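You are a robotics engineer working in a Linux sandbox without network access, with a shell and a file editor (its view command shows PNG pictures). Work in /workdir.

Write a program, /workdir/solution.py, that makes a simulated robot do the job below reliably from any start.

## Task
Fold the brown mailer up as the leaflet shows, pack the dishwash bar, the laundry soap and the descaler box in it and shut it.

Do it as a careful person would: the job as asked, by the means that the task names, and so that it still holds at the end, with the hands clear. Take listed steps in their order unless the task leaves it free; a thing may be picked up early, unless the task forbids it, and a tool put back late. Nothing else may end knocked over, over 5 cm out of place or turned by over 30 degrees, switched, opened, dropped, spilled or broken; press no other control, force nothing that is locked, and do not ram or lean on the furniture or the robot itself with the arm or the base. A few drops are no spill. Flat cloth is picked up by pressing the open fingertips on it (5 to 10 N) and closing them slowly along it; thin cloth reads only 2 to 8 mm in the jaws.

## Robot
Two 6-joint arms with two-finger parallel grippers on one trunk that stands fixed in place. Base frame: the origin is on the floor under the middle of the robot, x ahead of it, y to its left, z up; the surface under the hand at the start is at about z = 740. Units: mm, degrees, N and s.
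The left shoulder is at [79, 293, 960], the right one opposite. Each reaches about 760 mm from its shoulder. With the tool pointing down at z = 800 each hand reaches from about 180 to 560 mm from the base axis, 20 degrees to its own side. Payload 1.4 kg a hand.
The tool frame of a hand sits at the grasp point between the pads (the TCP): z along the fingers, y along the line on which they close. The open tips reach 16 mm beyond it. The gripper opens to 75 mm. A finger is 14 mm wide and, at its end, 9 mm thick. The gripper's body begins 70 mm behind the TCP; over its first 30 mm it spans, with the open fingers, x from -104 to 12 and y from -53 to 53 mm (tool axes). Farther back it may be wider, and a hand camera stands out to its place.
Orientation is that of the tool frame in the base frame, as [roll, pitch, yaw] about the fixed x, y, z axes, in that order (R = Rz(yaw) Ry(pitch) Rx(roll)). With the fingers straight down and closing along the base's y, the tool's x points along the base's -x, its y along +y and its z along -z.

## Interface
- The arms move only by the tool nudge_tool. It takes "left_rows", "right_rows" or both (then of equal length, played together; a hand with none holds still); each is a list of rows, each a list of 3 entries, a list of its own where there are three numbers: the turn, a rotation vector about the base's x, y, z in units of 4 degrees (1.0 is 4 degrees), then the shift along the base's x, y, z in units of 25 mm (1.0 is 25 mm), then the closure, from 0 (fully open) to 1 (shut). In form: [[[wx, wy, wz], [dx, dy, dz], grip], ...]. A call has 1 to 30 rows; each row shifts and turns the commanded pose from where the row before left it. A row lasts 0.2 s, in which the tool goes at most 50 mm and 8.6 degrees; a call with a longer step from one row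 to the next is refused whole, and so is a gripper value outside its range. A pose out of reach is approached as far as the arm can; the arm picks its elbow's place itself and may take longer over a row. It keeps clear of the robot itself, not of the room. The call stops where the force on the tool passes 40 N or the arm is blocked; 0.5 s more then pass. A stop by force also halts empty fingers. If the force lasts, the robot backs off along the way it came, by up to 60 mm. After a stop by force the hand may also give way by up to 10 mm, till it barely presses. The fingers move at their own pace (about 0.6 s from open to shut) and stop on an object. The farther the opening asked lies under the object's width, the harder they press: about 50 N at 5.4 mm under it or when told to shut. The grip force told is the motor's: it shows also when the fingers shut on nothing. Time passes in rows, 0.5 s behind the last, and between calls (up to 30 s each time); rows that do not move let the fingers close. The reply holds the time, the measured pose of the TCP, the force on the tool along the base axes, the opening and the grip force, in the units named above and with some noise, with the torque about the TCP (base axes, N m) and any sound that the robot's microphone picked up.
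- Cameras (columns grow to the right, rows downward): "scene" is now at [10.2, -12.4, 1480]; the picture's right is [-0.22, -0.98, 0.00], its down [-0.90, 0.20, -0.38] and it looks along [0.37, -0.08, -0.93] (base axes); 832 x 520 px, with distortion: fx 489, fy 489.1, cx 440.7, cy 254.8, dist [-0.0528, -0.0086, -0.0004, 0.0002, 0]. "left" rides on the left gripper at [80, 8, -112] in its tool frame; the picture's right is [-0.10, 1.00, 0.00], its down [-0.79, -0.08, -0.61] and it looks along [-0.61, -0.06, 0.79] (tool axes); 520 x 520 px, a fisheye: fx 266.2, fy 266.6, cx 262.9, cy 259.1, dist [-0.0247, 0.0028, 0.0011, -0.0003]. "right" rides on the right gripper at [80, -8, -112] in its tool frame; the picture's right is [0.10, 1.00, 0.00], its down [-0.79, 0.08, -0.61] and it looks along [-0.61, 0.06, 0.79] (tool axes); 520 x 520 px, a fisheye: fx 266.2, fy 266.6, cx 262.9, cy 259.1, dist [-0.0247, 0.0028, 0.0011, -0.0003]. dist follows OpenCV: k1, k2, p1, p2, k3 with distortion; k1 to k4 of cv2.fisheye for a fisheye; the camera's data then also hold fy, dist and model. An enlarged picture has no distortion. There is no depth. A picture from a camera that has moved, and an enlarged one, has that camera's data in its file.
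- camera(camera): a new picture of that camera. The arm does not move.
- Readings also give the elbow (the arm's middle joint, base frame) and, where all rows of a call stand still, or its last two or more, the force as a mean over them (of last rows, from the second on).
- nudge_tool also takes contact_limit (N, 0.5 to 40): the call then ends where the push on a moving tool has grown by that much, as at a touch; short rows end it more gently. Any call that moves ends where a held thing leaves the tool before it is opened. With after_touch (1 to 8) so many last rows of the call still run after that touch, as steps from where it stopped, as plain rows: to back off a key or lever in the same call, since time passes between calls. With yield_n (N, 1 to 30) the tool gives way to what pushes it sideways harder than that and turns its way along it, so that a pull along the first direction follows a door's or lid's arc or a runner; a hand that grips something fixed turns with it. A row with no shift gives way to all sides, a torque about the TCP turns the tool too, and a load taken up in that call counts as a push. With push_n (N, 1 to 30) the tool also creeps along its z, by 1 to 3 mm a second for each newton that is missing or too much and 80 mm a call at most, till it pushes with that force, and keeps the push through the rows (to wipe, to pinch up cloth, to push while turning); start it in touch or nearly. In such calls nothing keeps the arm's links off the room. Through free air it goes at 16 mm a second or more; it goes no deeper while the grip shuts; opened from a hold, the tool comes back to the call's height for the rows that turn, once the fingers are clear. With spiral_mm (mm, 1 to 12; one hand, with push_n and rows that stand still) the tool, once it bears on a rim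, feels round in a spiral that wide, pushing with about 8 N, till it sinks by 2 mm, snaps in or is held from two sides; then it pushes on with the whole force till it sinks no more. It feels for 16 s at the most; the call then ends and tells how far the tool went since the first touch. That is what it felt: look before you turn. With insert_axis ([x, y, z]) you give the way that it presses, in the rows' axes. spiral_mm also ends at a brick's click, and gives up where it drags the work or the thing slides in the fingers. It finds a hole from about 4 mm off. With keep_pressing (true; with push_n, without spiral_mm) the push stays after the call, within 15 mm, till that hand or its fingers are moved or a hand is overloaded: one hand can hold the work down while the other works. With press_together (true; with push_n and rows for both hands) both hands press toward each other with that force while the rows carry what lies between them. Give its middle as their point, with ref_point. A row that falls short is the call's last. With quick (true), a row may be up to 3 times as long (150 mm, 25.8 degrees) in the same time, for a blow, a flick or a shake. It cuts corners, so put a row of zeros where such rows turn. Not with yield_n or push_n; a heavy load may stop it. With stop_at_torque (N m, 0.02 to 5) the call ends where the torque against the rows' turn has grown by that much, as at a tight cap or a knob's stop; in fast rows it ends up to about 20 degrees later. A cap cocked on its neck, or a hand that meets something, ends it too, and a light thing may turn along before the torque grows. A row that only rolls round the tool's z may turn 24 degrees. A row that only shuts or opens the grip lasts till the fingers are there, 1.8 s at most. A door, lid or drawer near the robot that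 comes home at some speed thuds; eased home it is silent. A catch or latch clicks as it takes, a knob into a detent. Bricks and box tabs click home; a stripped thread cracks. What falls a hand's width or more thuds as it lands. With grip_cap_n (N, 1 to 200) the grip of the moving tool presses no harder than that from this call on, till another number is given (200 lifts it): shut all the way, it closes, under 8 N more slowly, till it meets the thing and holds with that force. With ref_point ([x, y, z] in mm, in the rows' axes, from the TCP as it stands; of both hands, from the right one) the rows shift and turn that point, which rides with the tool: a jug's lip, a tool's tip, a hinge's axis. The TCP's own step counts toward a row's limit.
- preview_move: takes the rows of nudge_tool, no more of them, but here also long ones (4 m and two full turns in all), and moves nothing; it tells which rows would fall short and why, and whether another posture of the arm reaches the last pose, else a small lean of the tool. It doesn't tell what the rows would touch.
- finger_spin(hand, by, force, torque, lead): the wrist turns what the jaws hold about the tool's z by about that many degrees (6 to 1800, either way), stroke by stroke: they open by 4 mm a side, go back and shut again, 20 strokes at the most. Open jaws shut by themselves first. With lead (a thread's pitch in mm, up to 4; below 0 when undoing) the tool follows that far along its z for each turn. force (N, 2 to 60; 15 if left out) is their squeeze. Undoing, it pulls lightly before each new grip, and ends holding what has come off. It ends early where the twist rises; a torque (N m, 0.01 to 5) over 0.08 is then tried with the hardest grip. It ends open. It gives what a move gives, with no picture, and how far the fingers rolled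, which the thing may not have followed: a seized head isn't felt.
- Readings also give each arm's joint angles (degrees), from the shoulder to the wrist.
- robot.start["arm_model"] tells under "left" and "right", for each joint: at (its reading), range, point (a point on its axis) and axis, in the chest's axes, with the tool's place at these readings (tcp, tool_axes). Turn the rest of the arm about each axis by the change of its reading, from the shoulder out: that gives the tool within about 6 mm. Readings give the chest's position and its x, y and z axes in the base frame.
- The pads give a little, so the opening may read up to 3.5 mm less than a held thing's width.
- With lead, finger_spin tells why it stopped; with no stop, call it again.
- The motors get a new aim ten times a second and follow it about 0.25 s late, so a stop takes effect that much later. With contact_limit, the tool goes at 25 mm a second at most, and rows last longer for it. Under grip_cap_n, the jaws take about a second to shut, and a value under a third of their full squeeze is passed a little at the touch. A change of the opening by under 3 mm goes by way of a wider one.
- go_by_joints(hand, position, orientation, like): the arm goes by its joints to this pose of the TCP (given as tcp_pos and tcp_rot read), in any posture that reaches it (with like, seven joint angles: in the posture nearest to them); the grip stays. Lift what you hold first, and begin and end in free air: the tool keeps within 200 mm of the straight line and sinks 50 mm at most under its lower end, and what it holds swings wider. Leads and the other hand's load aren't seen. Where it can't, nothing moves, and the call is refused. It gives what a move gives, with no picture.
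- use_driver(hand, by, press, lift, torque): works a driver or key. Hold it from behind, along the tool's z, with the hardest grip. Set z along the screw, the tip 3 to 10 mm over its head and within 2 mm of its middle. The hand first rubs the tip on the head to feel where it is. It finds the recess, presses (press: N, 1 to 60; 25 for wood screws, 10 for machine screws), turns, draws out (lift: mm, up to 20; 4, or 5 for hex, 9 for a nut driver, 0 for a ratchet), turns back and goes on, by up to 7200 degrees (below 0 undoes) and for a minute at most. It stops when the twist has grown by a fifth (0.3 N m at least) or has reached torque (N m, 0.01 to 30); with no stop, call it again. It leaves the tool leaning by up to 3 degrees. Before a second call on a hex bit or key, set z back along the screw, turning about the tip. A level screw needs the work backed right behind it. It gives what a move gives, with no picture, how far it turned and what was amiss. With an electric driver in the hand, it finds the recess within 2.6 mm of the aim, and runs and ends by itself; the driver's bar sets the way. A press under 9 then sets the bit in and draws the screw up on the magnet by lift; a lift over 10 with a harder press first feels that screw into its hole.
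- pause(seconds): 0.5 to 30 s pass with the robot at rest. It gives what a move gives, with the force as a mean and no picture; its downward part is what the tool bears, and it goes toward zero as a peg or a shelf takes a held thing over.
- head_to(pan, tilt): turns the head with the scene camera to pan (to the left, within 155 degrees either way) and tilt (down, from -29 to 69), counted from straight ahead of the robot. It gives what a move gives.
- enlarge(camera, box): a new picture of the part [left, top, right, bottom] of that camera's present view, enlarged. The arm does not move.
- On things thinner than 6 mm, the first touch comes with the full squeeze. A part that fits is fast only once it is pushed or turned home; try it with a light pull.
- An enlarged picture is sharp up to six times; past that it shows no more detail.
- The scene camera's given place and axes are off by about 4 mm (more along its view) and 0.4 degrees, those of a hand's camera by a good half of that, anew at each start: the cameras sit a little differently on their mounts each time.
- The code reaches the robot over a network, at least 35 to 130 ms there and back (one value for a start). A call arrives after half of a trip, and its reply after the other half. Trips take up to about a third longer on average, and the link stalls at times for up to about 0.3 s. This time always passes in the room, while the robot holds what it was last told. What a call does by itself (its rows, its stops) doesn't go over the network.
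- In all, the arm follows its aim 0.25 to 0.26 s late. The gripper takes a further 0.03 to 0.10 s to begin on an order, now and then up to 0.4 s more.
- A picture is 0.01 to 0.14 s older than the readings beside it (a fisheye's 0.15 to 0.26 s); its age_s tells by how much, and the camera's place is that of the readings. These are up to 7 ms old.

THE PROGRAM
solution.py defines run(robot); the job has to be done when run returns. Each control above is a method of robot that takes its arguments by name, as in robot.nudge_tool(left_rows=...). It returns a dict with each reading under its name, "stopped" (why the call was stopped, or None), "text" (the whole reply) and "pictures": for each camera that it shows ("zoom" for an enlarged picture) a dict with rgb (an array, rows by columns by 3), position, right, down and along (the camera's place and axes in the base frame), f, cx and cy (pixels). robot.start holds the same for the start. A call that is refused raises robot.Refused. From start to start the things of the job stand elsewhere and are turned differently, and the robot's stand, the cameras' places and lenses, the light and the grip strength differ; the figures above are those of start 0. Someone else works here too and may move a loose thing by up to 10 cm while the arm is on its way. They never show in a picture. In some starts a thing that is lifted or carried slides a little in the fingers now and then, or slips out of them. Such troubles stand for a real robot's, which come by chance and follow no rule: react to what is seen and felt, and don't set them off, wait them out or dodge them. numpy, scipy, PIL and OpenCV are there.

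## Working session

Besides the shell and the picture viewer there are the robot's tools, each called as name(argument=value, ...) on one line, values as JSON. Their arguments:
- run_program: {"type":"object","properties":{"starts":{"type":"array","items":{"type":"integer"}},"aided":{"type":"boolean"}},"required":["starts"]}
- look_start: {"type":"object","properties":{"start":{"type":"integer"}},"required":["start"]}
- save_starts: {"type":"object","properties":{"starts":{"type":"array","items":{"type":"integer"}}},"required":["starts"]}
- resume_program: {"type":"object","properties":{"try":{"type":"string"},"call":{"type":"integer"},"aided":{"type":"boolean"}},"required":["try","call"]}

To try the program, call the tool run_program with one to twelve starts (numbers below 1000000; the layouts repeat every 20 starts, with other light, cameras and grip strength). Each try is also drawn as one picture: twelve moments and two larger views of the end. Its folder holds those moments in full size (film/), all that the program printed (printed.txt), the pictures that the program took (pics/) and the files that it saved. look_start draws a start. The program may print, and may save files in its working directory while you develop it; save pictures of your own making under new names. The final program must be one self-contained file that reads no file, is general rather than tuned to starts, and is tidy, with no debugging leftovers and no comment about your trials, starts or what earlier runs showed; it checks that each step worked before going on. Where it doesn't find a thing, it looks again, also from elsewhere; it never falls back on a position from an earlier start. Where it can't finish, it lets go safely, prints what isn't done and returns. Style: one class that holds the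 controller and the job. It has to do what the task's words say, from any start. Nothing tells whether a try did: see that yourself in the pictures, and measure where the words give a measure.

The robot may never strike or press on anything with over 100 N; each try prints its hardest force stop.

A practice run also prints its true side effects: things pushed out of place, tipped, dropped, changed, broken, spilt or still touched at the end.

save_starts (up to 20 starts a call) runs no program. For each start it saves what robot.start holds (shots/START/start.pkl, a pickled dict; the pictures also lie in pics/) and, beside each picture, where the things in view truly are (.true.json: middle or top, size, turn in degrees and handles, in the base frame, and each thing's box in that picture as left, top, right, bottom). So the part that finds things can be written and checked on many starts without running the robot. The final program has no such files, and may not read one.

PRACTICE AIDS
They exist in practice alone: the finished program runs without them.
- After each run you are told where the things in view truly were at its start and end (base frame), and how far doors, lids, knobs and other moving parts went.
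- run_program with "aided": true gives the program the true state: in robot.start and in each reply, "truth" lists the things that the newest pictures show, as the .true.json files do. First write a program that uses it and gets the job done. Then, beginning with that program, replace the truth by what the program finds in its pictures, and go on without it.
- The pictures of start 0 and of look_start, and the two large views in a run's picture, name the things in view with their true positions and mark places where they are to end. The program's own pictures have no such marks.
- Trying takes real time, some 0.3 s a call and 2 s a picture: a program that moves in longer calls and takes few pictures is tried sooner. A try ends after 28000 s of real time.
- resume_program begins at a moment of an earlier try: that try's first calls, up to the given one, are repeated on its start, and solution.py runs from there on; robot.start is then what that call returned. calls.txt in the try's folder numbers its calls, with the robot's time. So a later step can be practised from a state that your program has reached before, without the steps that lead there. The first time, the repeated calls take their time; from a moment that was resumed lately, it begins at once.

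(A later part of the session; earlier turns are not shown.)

```bash
cd /workdir; ls; wc -l src/*.py dev/*.py; cat src/a_geom.py
```

```text
build.py
cal.py
cal2.py
dev
dry.py
kin.py
lg.py
mont.py
pics
runs
shots
show.sh
solution.py
src
start0
t_find.py
tipcal.py
tmp
tools.py
vis.py
  359 src/a_geom.py
  292 src/b_ctrl.py
  257 src/c_job.py
   60 src/dev.py
  161 dev/base.py
   25 dev/e1.py
   29 dev/e2.py
   24 dev/e3.py
   18 dev/e4.py
   22 dev/e5.py
   11 dev/e6.py
   19 dev/e7.py
   26 dev/lib1.py
   37 dev/lib2.py
   10 dev/x1.py
   26 dev/x10.py
    5 dev/x11.py
    5 dev/x2.py
   36 dev/x3.py
   43 dev/x4.py
   23 dev/x5.py
   14 dev/x6.py
   50 dev/x7.py
   15 dev/x8.py
    6 dev/x9.py
 1573 total
"""Folds a roll-end mailer, packs three products in it and shuts it.

Lengths are in mm and angles in degrees. The mailer's frame has its origin on the table under
the middle of the floor panel, x to the right, y toward the lid and z up.
"""
from collections import namedtuple
from itertools import product

import cv2
import numpy as np
from scipy.ndimage import map_coordinates
from scipy.spatial.transform import Rotation

HANDS = ("left", "right")
SIDE = {"left": -1, "right": 1}
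OTHER = {"left": "right", "right": "left"}
TABLE_Z = 740.0
WORK_X = 355.0                               # from here on the hands clear the robot at the mailer's front
TIP = np.array([0.0, 0.0, 16.0])             # end of the fingers in the tool frame
TIP_CORNER = np.array([6.5, 0.0, 14.0])      # the corner of it that the hand's camera sees
JOINTS = [0, 1, 3, 4, 5, 6]                  # the entries of a joint reading that move
STIFFNESS = np.array([340, 400, 400, 14, 14, 13.0])   # of the joints, N m / rad
UP = np.array([0.0, 0.0, 1.0])
# Each product's length and width, the colour channel that rules its pack, and its place across the box.
PRODUCTS = {"descaler box": (70, 50, 0, 58), "dishwash bar": (75, 48, 1, -58), "laundry soap": (80, 45, 2, 0)}
RULING = ((1, 1.9, 1.9), (1.2, 1, 1.55), (1.75, 1.15, 1))   # by how much it exceeds red, green and blue

# A point on a hand's way. Without a grip the fingers keep theirs; the force is what the tips exert.
Way = namedtuple("Way", "tips axes grip force", defaults=(None, None))


def turn(axis, degrees):
    """Rotation matrix about an axis."""
    x, y, z = np.asarray(axis, float) / np.linalg.norm(axis)
    k = np.array([[0, -z, y], [z, 0, -x], [-y, x, 0]])
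    a = np.radians(degrees)
    return np.eye(3) + np.sin(a) * k + (1 - np.cos(a)) * k @ k


def turn_vector(matrix):
    """Rotation vector of a matrix, in degrees."""
    return Rotation.from_matrix(matrix).as_rotvec(degrees=True)


def turn_by(vector):
    return Rotation.from_rotvec(vector, degrees=True).as_matrix()


def heading(degrees):
    a = np.radians(degrees)
    return np.array([np.cos(a), np.sin(a), 0.0])


def attitude(spin=0.0, lean=0.0, toward=90.0):
    """Tool axes: fingers down, the camera toward -y turned by spin, the tips leading by lean."""
    return (turn(heading(toward - 90), lean) @ turn(UP, spin + 90) @ np.diag([-1.0, 1, -1]))


def pad_way(point, axes, facing, opening, force=None):
    """The Way that puts the tip of the pad that faces a direction at a point."""
    across = axes[:, 1] * np.sign(axes[:, 1] @ facing)
    return Way(point + across * opening / 2, axes, 1 - opening / 75, force)


def swing(out, up, degrees):
    """The direction of a flap that is folded so far from out toward up, and that of its motion."""
    cos, sin, _ = heading(degrees)
    return cos * out + sin * up, cos * up - sin * out


def blank_panels():
    """The die cut: name -> (parent, point on the crease, outward direction, outline)."""
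    corner = [(70 + 22 * np.cos(a), 292.5 + 22 * np.sin(a)) for a in np.linspace(0, np.pi / 2, 5)]
    panels = {
        "floor": (None, None, None, [(-108.2, -66.5), (108.2, -66.5), (108.2, 66.5), (-108.2, 66.5)]),
        "front": ("floor", (0, -66.5), (0, -1),
                  [(-105, -66.5), (-105, -128.8), (-11, -128.8), (-7.8, -121), (0, -117.8),
                   (7.8, -121), (11, -128.8), (105, -128.8), (105, -66.5)]),
        "back": ("floor", (0, 66.5), (0, 1), [(-105, 66.5), (105, 66.5), (105, 129.5), (-105, 129.5)]),
        "lid": ("back", (0, 129.5), (0, 1), [(-97, 129.5), (97, 129.5), (97, 258.5), (-97, 258.5)]),
        "tuck": ("lid", (0, 258.5), (0, 1),
                 [(92, 258.5)] + corner + [(-x, y) for x, y in corner[::-1]] + [(-92, 258.5)]),
    }
    ear = [(105, 69.5), (163, 69.5), (167, 73), (167, 110.5), (142, 123.5), (105, 127)]
    wing = [(97, 250), (150, 232), (150, 185), (141, 169), (132, 156), (123, 145), (115, 138),
            (107, 133.5), (97, 131)]
    inner = [(177.8, 63.5), (238.5, 60.5), (238.5, 48), (241.5, 47), (241.5, 22), (238.5, 21)]
    for hand, s in SIDE.items():
        for name, parent, crease, outline in (
                ("back ear", "back", 105, ear),
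                ("front ear", "front", 105, [(x, -y) for x, y in ear]),
                ("wing", "lid", 97, wing),
                ("outer", "floor", 108.2, [(108.2, -67.5), (171.3, -67.5), (171.3, 67.5), (108.2, 67.5)]),
                ("top", f"{hand} outer", 171.3, [(171.3, -63.5), (177.8, -63.5), (177.8, 63.5), (171.3, 63.5)]),
                ("inner", f"{hand} top", 177.8, inner + [(x, -y) for x, y in inner[::-1]])):
            panels[f"{hand} {name}"] = (parent, (s * crease, 0), (s, 0), [(s * x, y) for x, y in outline])
    return panels


def rim_of(outline, step=5.0):
    """An outline as a fine polygon, with sample points on it and their anticlockwise tangents."""
    a = np.c_[np.array(outline, float), np.zeros(len(outline))]
    b = np.roll(a, -1, 0)
    sense = np.sign(np.cross(a, b)[:, 2].sum())
    polygon, points, tangents = [], [], []
    for p, q in zip(a, b):
        length = np.linalg.norm(q - p)
        n = max(1, round(length / step))
        polygon += [p + (q - p) * k / n for k in range(n)]
        if length > 7:
            points += [p + (q - p) * (k + 0.5) / n for k in range(n)]
            tangents += [sense * (q - p) / length] * n
    return np.array(polygon), np.array(points).reshape(-1, 3), np.array(tangents).reshape(-1, 3)


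PANELS = blank_panels()
RIMS = {name: rim_of(panel[3]) for name, panel in PANELS.items()}


def panel_frames(angles):
    """For each panel, the turn and shift from the flat die cut into the mailer's frame."""
    frames = {"floor": (np.eye(3), 1.5 * UP)}
    for name, (parent, crease, out, _) in list(PANELS.items())[1:]:
        fold = turn([out[1], -out[0], 0], angles.get(name, 0.0))
        crease = np.array([*crease, 0.0])
        axes, origin = frames[parent]
        frames[name] = (axes @ fold, origin + axes @ (crease - fold @ crease))
    return frames


def hinge(name, at, angles):
    """A point on a panel's crease, that far along it, the panel's direction when flat, and its inside."""
    parent, crease, out, _ = PANELS[name]
    axes, origin = panel_frames(angles)[parent]
    return axes @ (np.array([*crease, 0.0]) + at * np.abs([out[1], out[0], 0])) + origin, axes @ [*out, 0], axes[:, 2]


def hangs_on(name, ancestor):
    return name is not None and (name == ancestor or hangs_on(PANELS[name][0], ancestor))


def project(view, points):
    """Pixels of points that are given in the base frame."""
    x, y, z = np.moveaxis((np.asarray(points) - view["position"]) @ view["axes"], -1, 0)
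    k = view.get("dist")
    if view.get("model") == "fisheye":
        r = np.hypot(x, y) + 1e-9
        a = np.arctan2(r, z)
        scale = a * (1 + k[0] * a**2 + k[1] * a**4 + k[2] * a**6 + k[3] * a**8) / r
        x, y = x * scale, y * scale
    else:
        x, y = x / z, y / z
        if k is not None:
            r2 = np.minimum(x * x + y * y, 2.0)
            scale = 1 + k[0] * r2 + k[1] * r2**2 + k[4] * r2**3
            x, y = (x * scale + 2 * k[2] * x * y + k[3] * (r2 + 2 * x * x),
                    y * scale + k[2] * (r2 + 2 * y * y) + 2 * k[3] * x * y)
    return np.stack([view["cx"] + view["f"] * x, view["cy"] + view.get("fy", view["f"]) * y], -1)


def rays(view, pixels):
    """Unit directions in the base frame through these pixels."""
    pixels = np.asarray(pixels, float).reshape(-1, 1, 2)
    matrix = np.array([[view["f"], 0, view["cx"]], [0, view.get("fy", view["f"]), view["cy"]], [0, 0, 1]])
    undistort = cv2.fisheye.undistortPoints if view.get("model") == "fisheye" else cv2.undistortPoints
    xy = undistort(pixels, matrix, np.array(view.get("dist", np.zeros(5)), float))[:, 0]
    d = np.c_[xy, np.ones(len(xy))] @ view["axes"].T
    return d / np.linalg.norm(d, axis=1)[:, None]


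def sample(image, pixels):
    return map_coordinates(image, [pixels[..., 1], pixels[..., 0]], order=1, mode="nearest")


def as_view(picture):
    """A picture with its camera's axes as a matrix, its brightness and its brownness."""
    view = {k: v for k, v in picture.items() if v is not None}
    view["position"] = np.array(picture["position"], float)
    view["axes"] = Rotation.from_matrix(
        np.array([picture["right"], picture["down"], picture["along"]], float).T).as_matrix()
    smooth = cv2.GaussianBlur(np.asarray(picture["rgb"], np.float32), (0, 0), 0.7) + 4
    view["light"] = smooth.mean(2)
    view["brown"] = np.log(smooth[..., 0] / smooth[..., 2])
    view["red"] = np.log(smooth[..., 0] / smooth[..., 1])
    return view


def silhouette(view, pose, angles):
    """Points on the mailer's outline as this view would show it.

    Gives their places in the base frame, their outward normals in the picture and their panels.
    """
    mask = np.zeros(view["light"].shape, np.uint8)
    points, tangents, normals, names = [], [], [], []
    for name, (axes, origin) in panel_frames(angles).items():
        axes, origin = pose[0] @ axes, pose[0] @ origin + pose[1]
        polygon, rim, along = RIMS[name]
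        pixels = np.clip(project(view, polygon @ axes.T + origin), -3000, 3000)
        cv2.fillPoly(mask, [np.round(pixels * 8).astype(np.int32)], 1, shift=3)
        points.append(rim @ axes.T + origin)
        tangents.append(along @ axes.T)
        normals.append(np.tile(axes[:, 2], (len(rim), 1)))
        names += [name] * len(rim)
    points, tangents, normals = map(np.vstack, (points, tangents, normals))
    pixels = project(view, points)
    along = project(view, points + tangents) - pixels
    out = np.c_[along[:, 1], -along[:, 0]] / (np.linalg.norm(along, axis=1)[:, None] + 1e-9)

    def sense(direction):
        return np.sign(((project(view, points + direction) - pixels) * out).sum(1))[:, None]

    out = out * sense(np.cross(tangents, normals))
    points = points + 1.5 * normals * sense(normals)
    pixels = project(view, points)
    size = np.array(mask.shape[::-1])
    free = ((pixels > 8) & (pixels < size - 9)).all(1) & (np.linalg.norm(along, axis=1) > 0.2)
    for distance in (3, 6):
        u, v = np.clip(np.round(pixels + out * distance).astype(int), 0, size - 1).T
        free &= mask[v, u] == 0
    return points[free], out[free], np.array(names)[free]


def card_edges(view, pixels, normals, reach):
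    """How far along each normal the card ends, and whether it does so within reach."""
    steps = np.arange(-reach - 4, reach + 4.1, 0.5)
    line = pixels[:, None] + normals[:, None] * steps[None, :, None]
    brown, light = sample(view["brown"], line), sample(view["light"], line)
    total = np.c_[np.zeros(len(line)), np.cumsum(brown, 1)]
    at = np.arange(8, len(steps) - 8)
    drop = (total[:, at] - total[:, at - 6] - total[:, at + 7] + total[:, at + 1]) / 6
    dim = np.minimum(light[:, at - 6], light[:, at + 6])
    bright = np.maximum(light[:, at - 6], light[:, at + 6])
    drop = np.where((dim > 0.4 * bright) & (dim > 28) & (drop < 0.8), drop, 0)
    best = (np.minimum(drop, 0.5) * (1 - 0.3 * np.abs(steps[at]) / reach)).argmax(1)
    row, column = np.arange(len(line))[:, None], at[best][:, None]
    inside = brown[row, column - np.arange(5, 8)].mean(1, keepdims=True)
    outside = brown[row, column + np.arange(5, 8)].mean(1, keepdims=True)
    share = np.clip((brown[row, column + np.arange(-4, 5)] - outside) / np.maximum(inside - outside, 0.05), 0, 1)
    return steps[at[best]] + (share.sum(1) - 4.5) / 2, drop[row[:, 0], best] > 0.13


def fit_outline(view, pose, angles, pivot, spread, loose, reaches):
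    """Fits the mailer's outline to a view.

    The unknowns are a shift and a turn about the pivot, with the prior covariance spread, and
    the creases in loose (name -> standard deviation).
    """
    prior = np.diag(np.r_[np.zeros(6), [1 / s**2 for s in loose.values()]])
    prior[:6, :6] = np.linalg.inv(spread)
    x = np.zeros(len(prior))
    fit = {"found": 0, "share": 0.0}
    for reach in reaches:
        rotation = turn_by(x[3:6])
        now = (rotation @ pose[0], rotation @ (pose[1] - pivot) + pivot + x[:3])
        bent = {**angles, **{name: angles.get(name, 0) + a for name, a in zip(loose, x[6:])}}
        points, normals, names = silhouette(view, now, bent)
        pixels = project(view, points)
        lit = np.minimum(sample(view["light"], pixels + 3 * normals), sample(view["light"], pixels - 3 * normals))
        lit = lit > 0.45 * np.percentile(view["light"], 80)
        if lit.sum() < 12:
            return {"found": 0, "share": 0.0}
        offset, seen = card_edges(view, pixels, normals, reach)
        slope = np.stack([((project(view, points + 0.1 * e) - pixels) * normals).sum(1) * 10 for e in np.eye(3)], 1)
        columns = [slope, np.radians(np.cross(points - pivot - x[:3], slope))]
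        frames = panel_frames(bent)
        for name in loose:
            _, crease, out, _ = PANELS[name]
            axes, origin = now[0] @ frames[name][0], now[0] @ frames[name][1] + now[1]
            sweep = np.cross(axes @ [out[1], -out[0], 0], points - origin - axes @ [*crease, 0])
            moved = np.isin(names, [n for n in PANELS if hangs_on(n, name)])
            columns.append(np.radians((sweep * slope).sum(1) * moved)[:, None])
        jacobian, step = np.hstack(columns), np.zeros(len(x))
        for k in range(1, 7):
            miss = jacobian @ step - offset
            weight = 0.25 * seen / (1 + (miss / max(0.8, reach * 0.62**k))**2)**2
            information = jacobian.T @ (jacobian * weight[:, None]) + prior
            step -= np.linalg.solve(information, jacobian.T @ (weight * miss) + prior @ (x + step))
        x += step
        good = seen & (np.abs(jacobian @ step - offset) < 1.5)
        fit = {"pose": now, "angles": bent, "change": x[:6], "spread": np.linalg.inv(information)[:6, :6],
               "found": int(good.sum()), "share": (good & lit).sum() / lit.sum(),
               "names": names, "good": good, "lit": lit, "pixels": pixels + normals * offset[:, None]}
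    return fit


def search_outline(view, pose, angles, span, twist):
    """The place on the table, within span and twist of a pose, that suits a view best."""
    points, normals, _ = silhouette(view, pose, angles)
    rim = (points - pose[1]) @ pose[0]
    ahead = rays(view, project(view, points) + 8 * normals) - rays(view, project(view, points))
    ahead = ahead / np.linalg.norm(ahead, axis=1)[:, None] @ pose[0]
    keep = slice(None, None, max(1, len(rim) // 120))
    rim, ahead = rim[keep], ahead[keep]
    usable = (view["light"] > 0.3 * np.percentile(view["light"], 80)) & (view["brown"] > 0) & (view["red"] < 0.6)
    brown = cv2.GaussianBlur(np.clip(view["brown"], 0, 1.2), (0, 0), 1.5)
    size = np.array(brown.shape[::-1])

    def at(image, places):
        u, v = np.moveaxis(np.clip(np.round(project(view, places)).astype(int), 0, size - 1), -1, 0)
        return image[v, u]

    best = pose
    for step, margin in ((16, 14), (5, 6)):
        grid = np.arange(-span, span + 1, step)
        shifts = np.array([(x, y, 0) for x in grid for y in grid])[:, None] + best[1]
        trials = []
        for angle in np.arange(-twist, twist + 0.1, step / 4):
            axes = turn(UP, angle) @ best[0]
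            inside, outside = (shifts + (rim + s * margin * ahead) @ axes.T for s in (-1, 1))
            drop = np.clip(at(brown, inside) - at(brown, outside), -0.25, 0.25)
            score = (drop * (at(usable, inside) & at(usable, outside))).mean(1)
            trials.append((score.max(), axes, shifts[score.argmax(), 0]))
        best = max(trials, key=lambda trial: trial[0])[1:]
        span, twist = 15, 5
    return best


def fingertip_pixel(view, place, direction):
    """The pixel of the dark fingertip that is expected at a place, or None."""
    centre = project(view, place)
    along = project(view, place + direction) - centre
    along /= np.linalg.norm(along)
    across = np.array([-along[1], along[0]])
    scale = view["f"] / np.linalg.norm(place - view["position"])
    steps = np.arange(-10, 10, 0.1) * scale
    patch = sample(np.asarray(view["rgb"], np.float32).max(2),
                   centre + steps[:, None, None] * along + steps[None, :, None] * across)
    dark, bright = np.percentile(patch[:15], 8), np.median(patch[-40:])
    count, labels = cv2.connectedComponents((patch < (dark + bright) / 2).astype(np.uint8))
    if count < 2 or bright < 1.8 * dark or not labels[0].any():
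        return None
    finger = labels == np.bincount(labels[0][labels[0] > 0]).argmax()
    end = np.flatnonzero(finger.sum(1) >= 6).max()
    columns = np.nonzero(finger[max(end - 10, 0):end + 1])[1]
    if end > len(steps) - 10 or np.ptp(columns) > 45:
        return None
    return centre + steps[end] * along + steps[columns].mean() * across


def find_product(view, name, centre, span, height=TABLE_Z + 12):
    """A product's middle and the heading of its long side, looked for within span of a place."""
    length, width, channel, _ = PRODUCTS[name]
    steps = np.arange(-span, span + 1.0)
    x, y = np.meshgrid(centre[0] + steps, centre[1] + steps)
    pixels = project(view, np.stack([x, y, np.full_like(x, height)], -1)).astype(np.float32)
    top = cv2.remap(np.asarray(view["rgb"]), pixels[..., 0], pixels[..., 1], cv2.INTER_LINEAR)
    top = cv2.GaussianBlur(top.astype(np.float32), (0, 0), 1.0) + 4
    mask = (top[..., [channel]] >= top * RULING[channel]).all(2).astype(np.uint8)
    mask = cv2.morphologyEx(mask, cv2.MORPH_OPEN, np.ones((3, 3)))
    mask = cv2.morphologyEx(mask, cv2.MORPH_CLOSE, cv2.getStructuringElement(cv2.MORPH_ELLIPSE, (27, 27)))
    best, least = None, 22.0
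    for contour in cv2.findContours(mask, cv2.RETR_EXTERNAL, cv2.CHAIN_APPROX_SIMPLE)[0]:
        (u, v), (a, b), angle = cv2.minAreaRect(contour)
        miss = np.hypot(max(a, b) - length - 2, min(a, b) - width - 2)
        if miss < least and cv2.contourArea(cv2.convexHull(contour)) > 0.8 * a * b:
            best, least = (np.array([centre[0] + u - span, centre[1] + v - span, height]), angle + 90 * (a < b)), miss
    return best
```

```bash
cd /workdir; cat src/b_ctrl.py
```

```text
class MailerPacker:
    """Controller and job.

    One Kalman filter holds the joint offsets of both arms, the scene camera's error and the
    mailer's place. Each hand works in the mailer's frame as its own camera saw that last.
    """

    SLOT = {"left": slice(0, 6), "right": slice(6, 12), "scene": slice(12, 18), "mailer": slice(18, 21)}

    def __init__(self, robot):
        self.robot = robot
        self.reading = robot.start
        self.chest = np.array(robot.start["chest position"], float)
        self.state = np.zeros(21)
        self.covariance = np.diag(np.array([2.0] * 12 + [4, 4, 6, 0.4, 0.4, 0.4] + [50, 50, 20])**2)
        self.angles = {}
        self.aim = {hand: self.read_pose(hand) for hand in HANDS}
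        self.grip = {hand: 0.0 for hand in HANDS}
        self.frame, self.mount, self.pins = {}, {}, {}
        self.tip_shift = {hand: np.zeros(3) for hand in HANDS}
        for hand in HANDS:
            view, (axes, place) = as_view(robot.start["pictures"][hand]), self.aim[hand]
            self.mount[hand] = (axes.T @ view["axes"], axes.T @ (view["position"] - place))

    # Kinematics. A pose is (axes, place); "read" poses are the motors', the others are true.

    def read_pose(self, hand):
        return (Rotation.from_euler("xyz", self.reading[f"{hand}_tcp_rot"], degrees=True).as_matrix(),
                np.array(self.reading[f"{hand}_tcp_pos"], float))

    def forward(self, hand, joints):
        """The tool's pose at these joint angles, and the Jacobian of its tips (per degree)."""
        model = self.robot.start["arm_model"][hand]
        axes, shift, points, directions = np.eye(3), self.chest, [], []
        for index, angle in zip(JOINTS, joints):
            point, axis = np.array(model["point"][index]), model["axis"][index]
            points.append(axes @ point + shift)
            directions.append(axes @ axis)
            rotation = turn(axis, angle - model["at"][index])
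            axes, shift = axes @ rotation, shift + axes @ (point - rotation @ point)
        pose = (axes @ np.array(model["tool_axes"]).T, axes @ model["tcp"] + shift)
        lever = pose[1] + pose[0] @ TIP - np.array(points)
        return pose, np.vstack([np.radians(np.cross(directions, lever)).T, np.array(directions).T])

    def inverse(self, hand, pose, margin=0.0):
        """Joint angles for a pose, kept that far inside their ranges, and how far they miss it."""
        low, high = np.array(self.robot.start["arm_model"][hand]["range"], float)[JOINTS].T
        joints = np.array(self.reading[f"{hand}_joint angles"], float)[JOINTS]
        weight = np.array([1, 1, 1, 3.5, 3.5, 3.5])
        for _ in range(40):
            (axes, place), jacobian = self.forward(hand, joints)
            miss = weight * np.r_[pose[1] + pose[0] @ TIP - place - axes @ TIP, turn_vector(pose[0] @ axes.T)]
            if np.linalg.norm(miss) < 0.03:
                break
            jacobian = jacobian * weight[:, None]
            step = np.linalg.solve(jacobian.T @ jacobian + 0.01 * np.eye(6), jacobian.T @ miss)
            joints = joints + step * min(1, 30 / np.abs(step).max())
            joints[5] = (joints[5] + 180) % 360 - 180
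            joints[:5] = np.clip(joints, low + margin, high - margin)[:5]
        return joints, np.linalg.norm(miss) + max(0, abs(joints[5]) - high[5] + margin)

    def offset_pose(self, hand, pose, sense, force=None):
        """A read pose made true (sense 1), or the aim for a true pose and a force on the tips (-1)."""
        joints, _ = self.inverse(hand, pose)
        (axes, place), jacobian = self.forward(hand, joints)
        joints = joints + sense * self.state[self.SLOT[hand]]
        if force is not None:
            joints += np.degrees(np.degrees(jacobian[:3].T @ force) / 1000 / STIFFNESS)
        (new_axes, new_place), _ = self.forward(hand, joints)
        return Rotation.from_matrix(new_axes @ axes.T @ pose[0]).as_matrix(), pose[1] + new_place - place

    def mailer_pose(self):
        x, y, yaw = self.state[self.SLOT["mailer"]]
        return turn(UP, yaw), np.array([x, y, TABLE_Z])

    def to_base(self, hand, tips, axes):
        """The tool's pose in the base frame for its tips' place and axes in the mailer's frame."""
        frame_axes, origin = self.frame.get(hand) or self.mailer_pose()
        return frame_axes @ axes, frame_axes @ (np.asarray(tips, float) - axes @ TIP) + origin

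    def where(self, hand, pose=None):
        """The place of the fingertips and the tool's axes in the mailer's frame."""
        frame_axes, origin = self.frame.get(hand) or self.mailer_pose()
        axes, place = self.offset_pose(hand, pose or self.read_pose(hand), 1)
        return frame_axes.T @ (place + axes @ TIP - origin), frame_axes.T @ axes

    def aimed(self, hand):
        """Where the fingertips would be in the mailer's frame if nothing held them back."""
        return self.where(hand, self.aim[hand])[0]

    def lag(self, hand):
        return self.where(hand)[0] - self.aimed(hand)

    def reaches(self, hand, tips, axes):
        joints, miss = self.inverse(hand, self.to_base(hand, tips, axes), margin=6)
        return miss < 0.5 and joints[2] > 32

    def leaning(self, hand, places, axes, along=None):
        """These axes, leant away from the shoulder or along a line as little as it takes to reach all the places."""
        frame_axes, origin = self.frame.get(hand) or self.mailer_pose()
        shoulder = frame_axes.T @ (self.robot.start["arm_model"][hand]["point"][0] + self.chest - origin)
        outward = np.mean(places, 0) - shoulder
        if along is not None:
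            outward = along * np.sign(along @ outward)
        for lean in range(0, 55, 5):
            leant = turn(np.cross(outward, UP), lean) @ axes
            if all(self.reaches(hand, place, leant) for place in places):
                return leant
        raise RuntimeError(f"the {hand} hand does not reach its work")

    # Motion

    def send(self, poses, step=45.0, **options):
        """Plays read poses (hand -> list of (axes, place, grip)) as rows; False if that is stopped."""
        rows = {hand: [] for hand in poses}
        for stage in zip(*poses.values()):
            legs = {}
            for hand, (axes, place, grip) in zip(poses, stage):
                legs[hand] = (turn_vector(axes @ self.aim[hand][0].T), place - self.aim[hand][1], self.grip[hand], grip)
                self.aim[hand], self.grip[hand] = (axes, place), grip
            n = max(max(np.linalg.norm(w) / min(8.0, step / 3), np.linalg.norm(d) / step) for w, d, _, _ in legs.values())
            n = max(1, int(np.ceil(n)))
            for hand, (w, d, old, new) in legs.items():
                rows[hand] += [[(w / 4 / n).tolist(), (d / 25 / n).tolist(), float(old + (new - old) * (k + 1) / n)]
                               for k in range(n)]
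        count = len(next(iter(rows.values())))
        for first in range(0, count, 30):
            self.reading = self.robot.nudge_tool(
                **{f"{hand}_rows": rows[hand][first:first + 30] for hand in rows}, **options)
            if self.reading["stopped"]:
                self.aim = {hand: self.read_pose(hand) for hand in HANDS}
                return False
            short = [hand for hand in rows if f"{hand} hand out of reach" in self.reading["text"]]
            if short:
                self.aim.update({hand: self.read_pose(hand) for hand in short})
                return False
        return True

    def move(self, paths, step=45.0, **options):
        """Moves hands together along paths of Way points in the mailer's frame.

        A hand that pins the card keeps doing so, and leans against the other's push.
        """
        poses = {}
        for hand, path in paths.items():
            self.pins.pop(hand, None)
            poses[hand], pushes, grip = [], [], self.grip[hand]
            for way in (Way(*point) for point in path):
                grip = grip if way.grip is None else way.grip
                pushes.append(np.zeros(3) if way.force is None else self.mailer_pose()[0] @ way.force)
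                poses[hand].append((*self.offset_pose(hand, self.to_base(hand, way.tips, way.axes), -1, pushes[-1]), grip))
        for hand, (pose, force) in self.pins.items():
            poses[hand] = [(*self.offset_pose(hand, pose, 0, -force * UP - push * [0.7, 0.7, 0]), self.grip[hand])
                           for push in pushes]
        return self.send(poses, step, **options)

    def go(self, hand, *path, **options):
        """Moves one hand, and gives the job up if it does not get through."""
        if not self.move({hand: path}, **options):
            raise RuntimeError(f"the {hand} hand was stopped on its way")

    def touch_down(self, hand, place, axes, depth=9.0):
        """Lowers the tips onto the surface expected at a place; gives the height at which they rest."""
        pose = self.to_base(hand, place, axes)
        give = (self.offset_pose(hand, pose, 0, UP)[1] - pose[1])[2]
        step = float(np.clip(14 * give, 1.5, 4.0))
        free = self.reading[f"{hand}_contact_force"][2]
        for aim in np.arange(min(2.5, 5 - 2 * step), -depth, -step):
            self.go(hand, (np.asarray(place) + aim * UP, axes), step=12)
            height = self.where(hand)[0][2]
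            if height > place[2] + aim + 2.2 or self.reading[f"{hand}_contact_force"][2] > free + 6:
                return height
        return place[2]

    def rise(self, hand, height):
        tips, axes = self.where(hand)
        if tips[2] < height - 5:
            tips[2] = height
            self.go(hand, (tips, axes if self.reaches(hand, tips, axes) else self.leaning(hand, [tips], axes)))

    def travel(self, hand, tips, axes, grip=None, height=110):
        """Takes a hand to a place over the work, turning it the way that its joints can."""
        self.rise(hand, height)
        here, end = self.where(hand)[0], np.array([*tips[:2], max(tips[2], height)])
        first, last = (self.inverse(hand, pose)[0] for pose in (self.read_pose(hand), self.to_base(hand, end, axes)))
        frame_axes = (self.frame.get(hand) or self.mailer_pose())[0]
        turned = [(here + f * (end - here), frame_axes.T @ self.forward(hand, first + f * (last - first))[0][0], grip)
                  for f in (0.33, 0.67) if np.abs(last - first).max() > 50]
        self.go(hand, *turned, (end, axes, grip), *([(tips, axes)] if tips[2] < height else []))

    # Sight

    def view_of(self, camera, picture=None):
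        """A picture with its camera's true pose, a pivot, and how the filter's state moves it."""
        view = as_view(picture or self.robot.camera(camera=camera)["pictures"][camera])
        if camera == "scene":
            error = self.state[self.SLOT["scene"]]
            view["position"] = view["position"] + error[:3]
            view["axes"] = turn_by(error[3:]) @ view["axes"]
            view["pivot"], view["jacobian"] = view["position"], np.eye(6)
            return view
        mount_axes, mount_place = self.mount[camera]
        axes = view["axes"] @ mount_axes.T
        view["read"] = (axes, view["position"] - axes @ mount_place)
        axes, place = self.offset_pose(camera, view["read"], 1)
        view["tool"] = (axes, place)
        view["axes"], view["position"] = axes @ mount_axes, place + axes @ (mount_place - self.tip_shift[camera])
        view["pivot"] = place + axes @ TIP
        view["jacobian"] = self.forward(camera, self.inverse(camera, view["read"])[0])[1]
        return view

    def enlarged(self, camera, view, points, border):
        """An enlarged view that takes in these points of the base frame."""
        pixels = project(view, points)
        size = np.array(view["light"].shape[::-1])
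        middle = (pixels.min(0) + pixels.max(0)) / 2
        half = size * min(0.5, ((np.ptp(pixels, axis=0) / 2 + border) / size).max())
        middle = np.clip(middle, half, size - half)
        box = [int(v) for v in (*(middle - half), *(middle + half))]
        return self.robot.enlarge(camera=camera, box=box)["pictures"]["zoom"]

    def absorb(self, camera, view, slack, loose=None):
        """Fits the mailer to a view and updates the filter. Slack is how far it may have slid."""
        pose = self.mailer_pose()
        covariance = self.covariance.copy()
        covariance[self.SLOT["mailer"], self.SLOT["mailer"]] += np.diag([slack, slack, slack / 3])**2
        effect = np.zeros((6, 21))
        effect[:, self.SLOT[camera]] = -view["jacobian"]
        effect[:, self.SLOT["mailer"]] = np.array(
            [[1, 0, 0, 0, 0, 0], [0, 1, 0, 0, 0, 0], [*np.radians(np.cross(UP, view["pivot"] - pose[1])), *UP]]).T
        own = [0.3] * 3 + [0.05] * 3 if camera == "scene" else [1.8] * 3 + [0.35] * 3
        spread = effect @ covariance @ effect.T + np.diag(own)**2
        loose = {**{name: 5.0 for name, angle in self.angles.items() if angle}, **(loose or {})}
        unsure = [name for name in loose if loose[name] >= 10]
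        best = {"found": 0, "share": 0.0}
        for *steps, reaches in product(*[(0, -1.3, 1.3)] * len(unsure), ((12, 8, 5, 3, 3, 3), (36, 26, 18, 12, 8, 5, 3, 3))):
            guess = {name: self.angles.get(name, 0) + step * loose[name] for name, step in zip(unsure, steps)}
            fit = fit_outline(view, pose, {**self.angles, **guess}, view["pivot"], spread, loose, reaches)
            best = max(best, fit, key=lambda f: f["found"] * f["share"])
            if best["share"] > 0.88:
                break
        if best["found"] < 35 or best["share"] < 0.55:
            return None
        gain = covariance @ effect.T @ np.linalg.inv(spread)
        self.state = self.state + gain @ best["change"]
        self.covariance = covariance + gain @ (best["spread"] - spread) @ gain.T
        self.angles = best["angles"]
        self.frame = {}
        if camera != "scene":
            axes, place = self.offset_pose(camera, view["read"], 1)
            rotation = axes @ view["tool"][0].T
            self.frame[camera] = (rotation @ best["pose"][0], rotation @ (best["pose"][1] - view["tool"][1]) + place)
        return best

    def survey(self, span=130, twist=40):
        """Searches the scene camera's picture for the mailer."""
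        view = self.view_of("scene")
        axes, origin = search_outline(view, self.mailer_pose(), self.angles, span, twist)
        before = self.state.copy()
        self.state[self.SLOT["mailer"]] = [*origin[:2], np.degrees(np.arctan2(axes[1, 0], axes[0, 0]))]
        fit = self.absorb("scene", view, 15)
        if fit is None:
            self.state = before
        return view if fit else None

    def look(self, hand, slack=4.0, loose=None):
        """Finds the mailer with a hand's camera, if need be with the scene camera's help."""
        fit = self.absorb(hand, self.view_of(hand), slack, loose)
        if fit is None:
            self.survey()
            fit = self.absorb(hand, self.view_of(hand), 10, loose)
        if fit is None:
            raise RuntimeError("the mailer is not seen as it should be")
        return fit

    def find_fingertips(self, hand, view):
        """Measures where the open fingertips are in the hand's camera; False if they don't show."""
        axes, place = view["tool"]
        corners = [place + axes @ (TIP_CORNER + [0, y, 0]) for y in (-38, 38)]
        close = as_view(self.enlarged(hand, view, corners, 26))
        axes, place = view["read"]
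        pixels = [fingertip_pixel(close, place + axes @ (TIP_CORNER + [0, y, 0]), axes[:, 2]) for y in (-38, 38)]
        if any(pixel is None for pixel in pixels):
            return False
        a, b = rays(close, pixels) @ axes
        middle = (a + b) / np.linalg.norm(a + b)
        shift = self.mount[hand][1] + middle * 38 / np.tan(np.arccos(a @ b) / 2) - TIP_CORNER
        if np.linalg.norm(shift) > 12:
            return False
        self.tip_shift[hand] = shift
        return True
```

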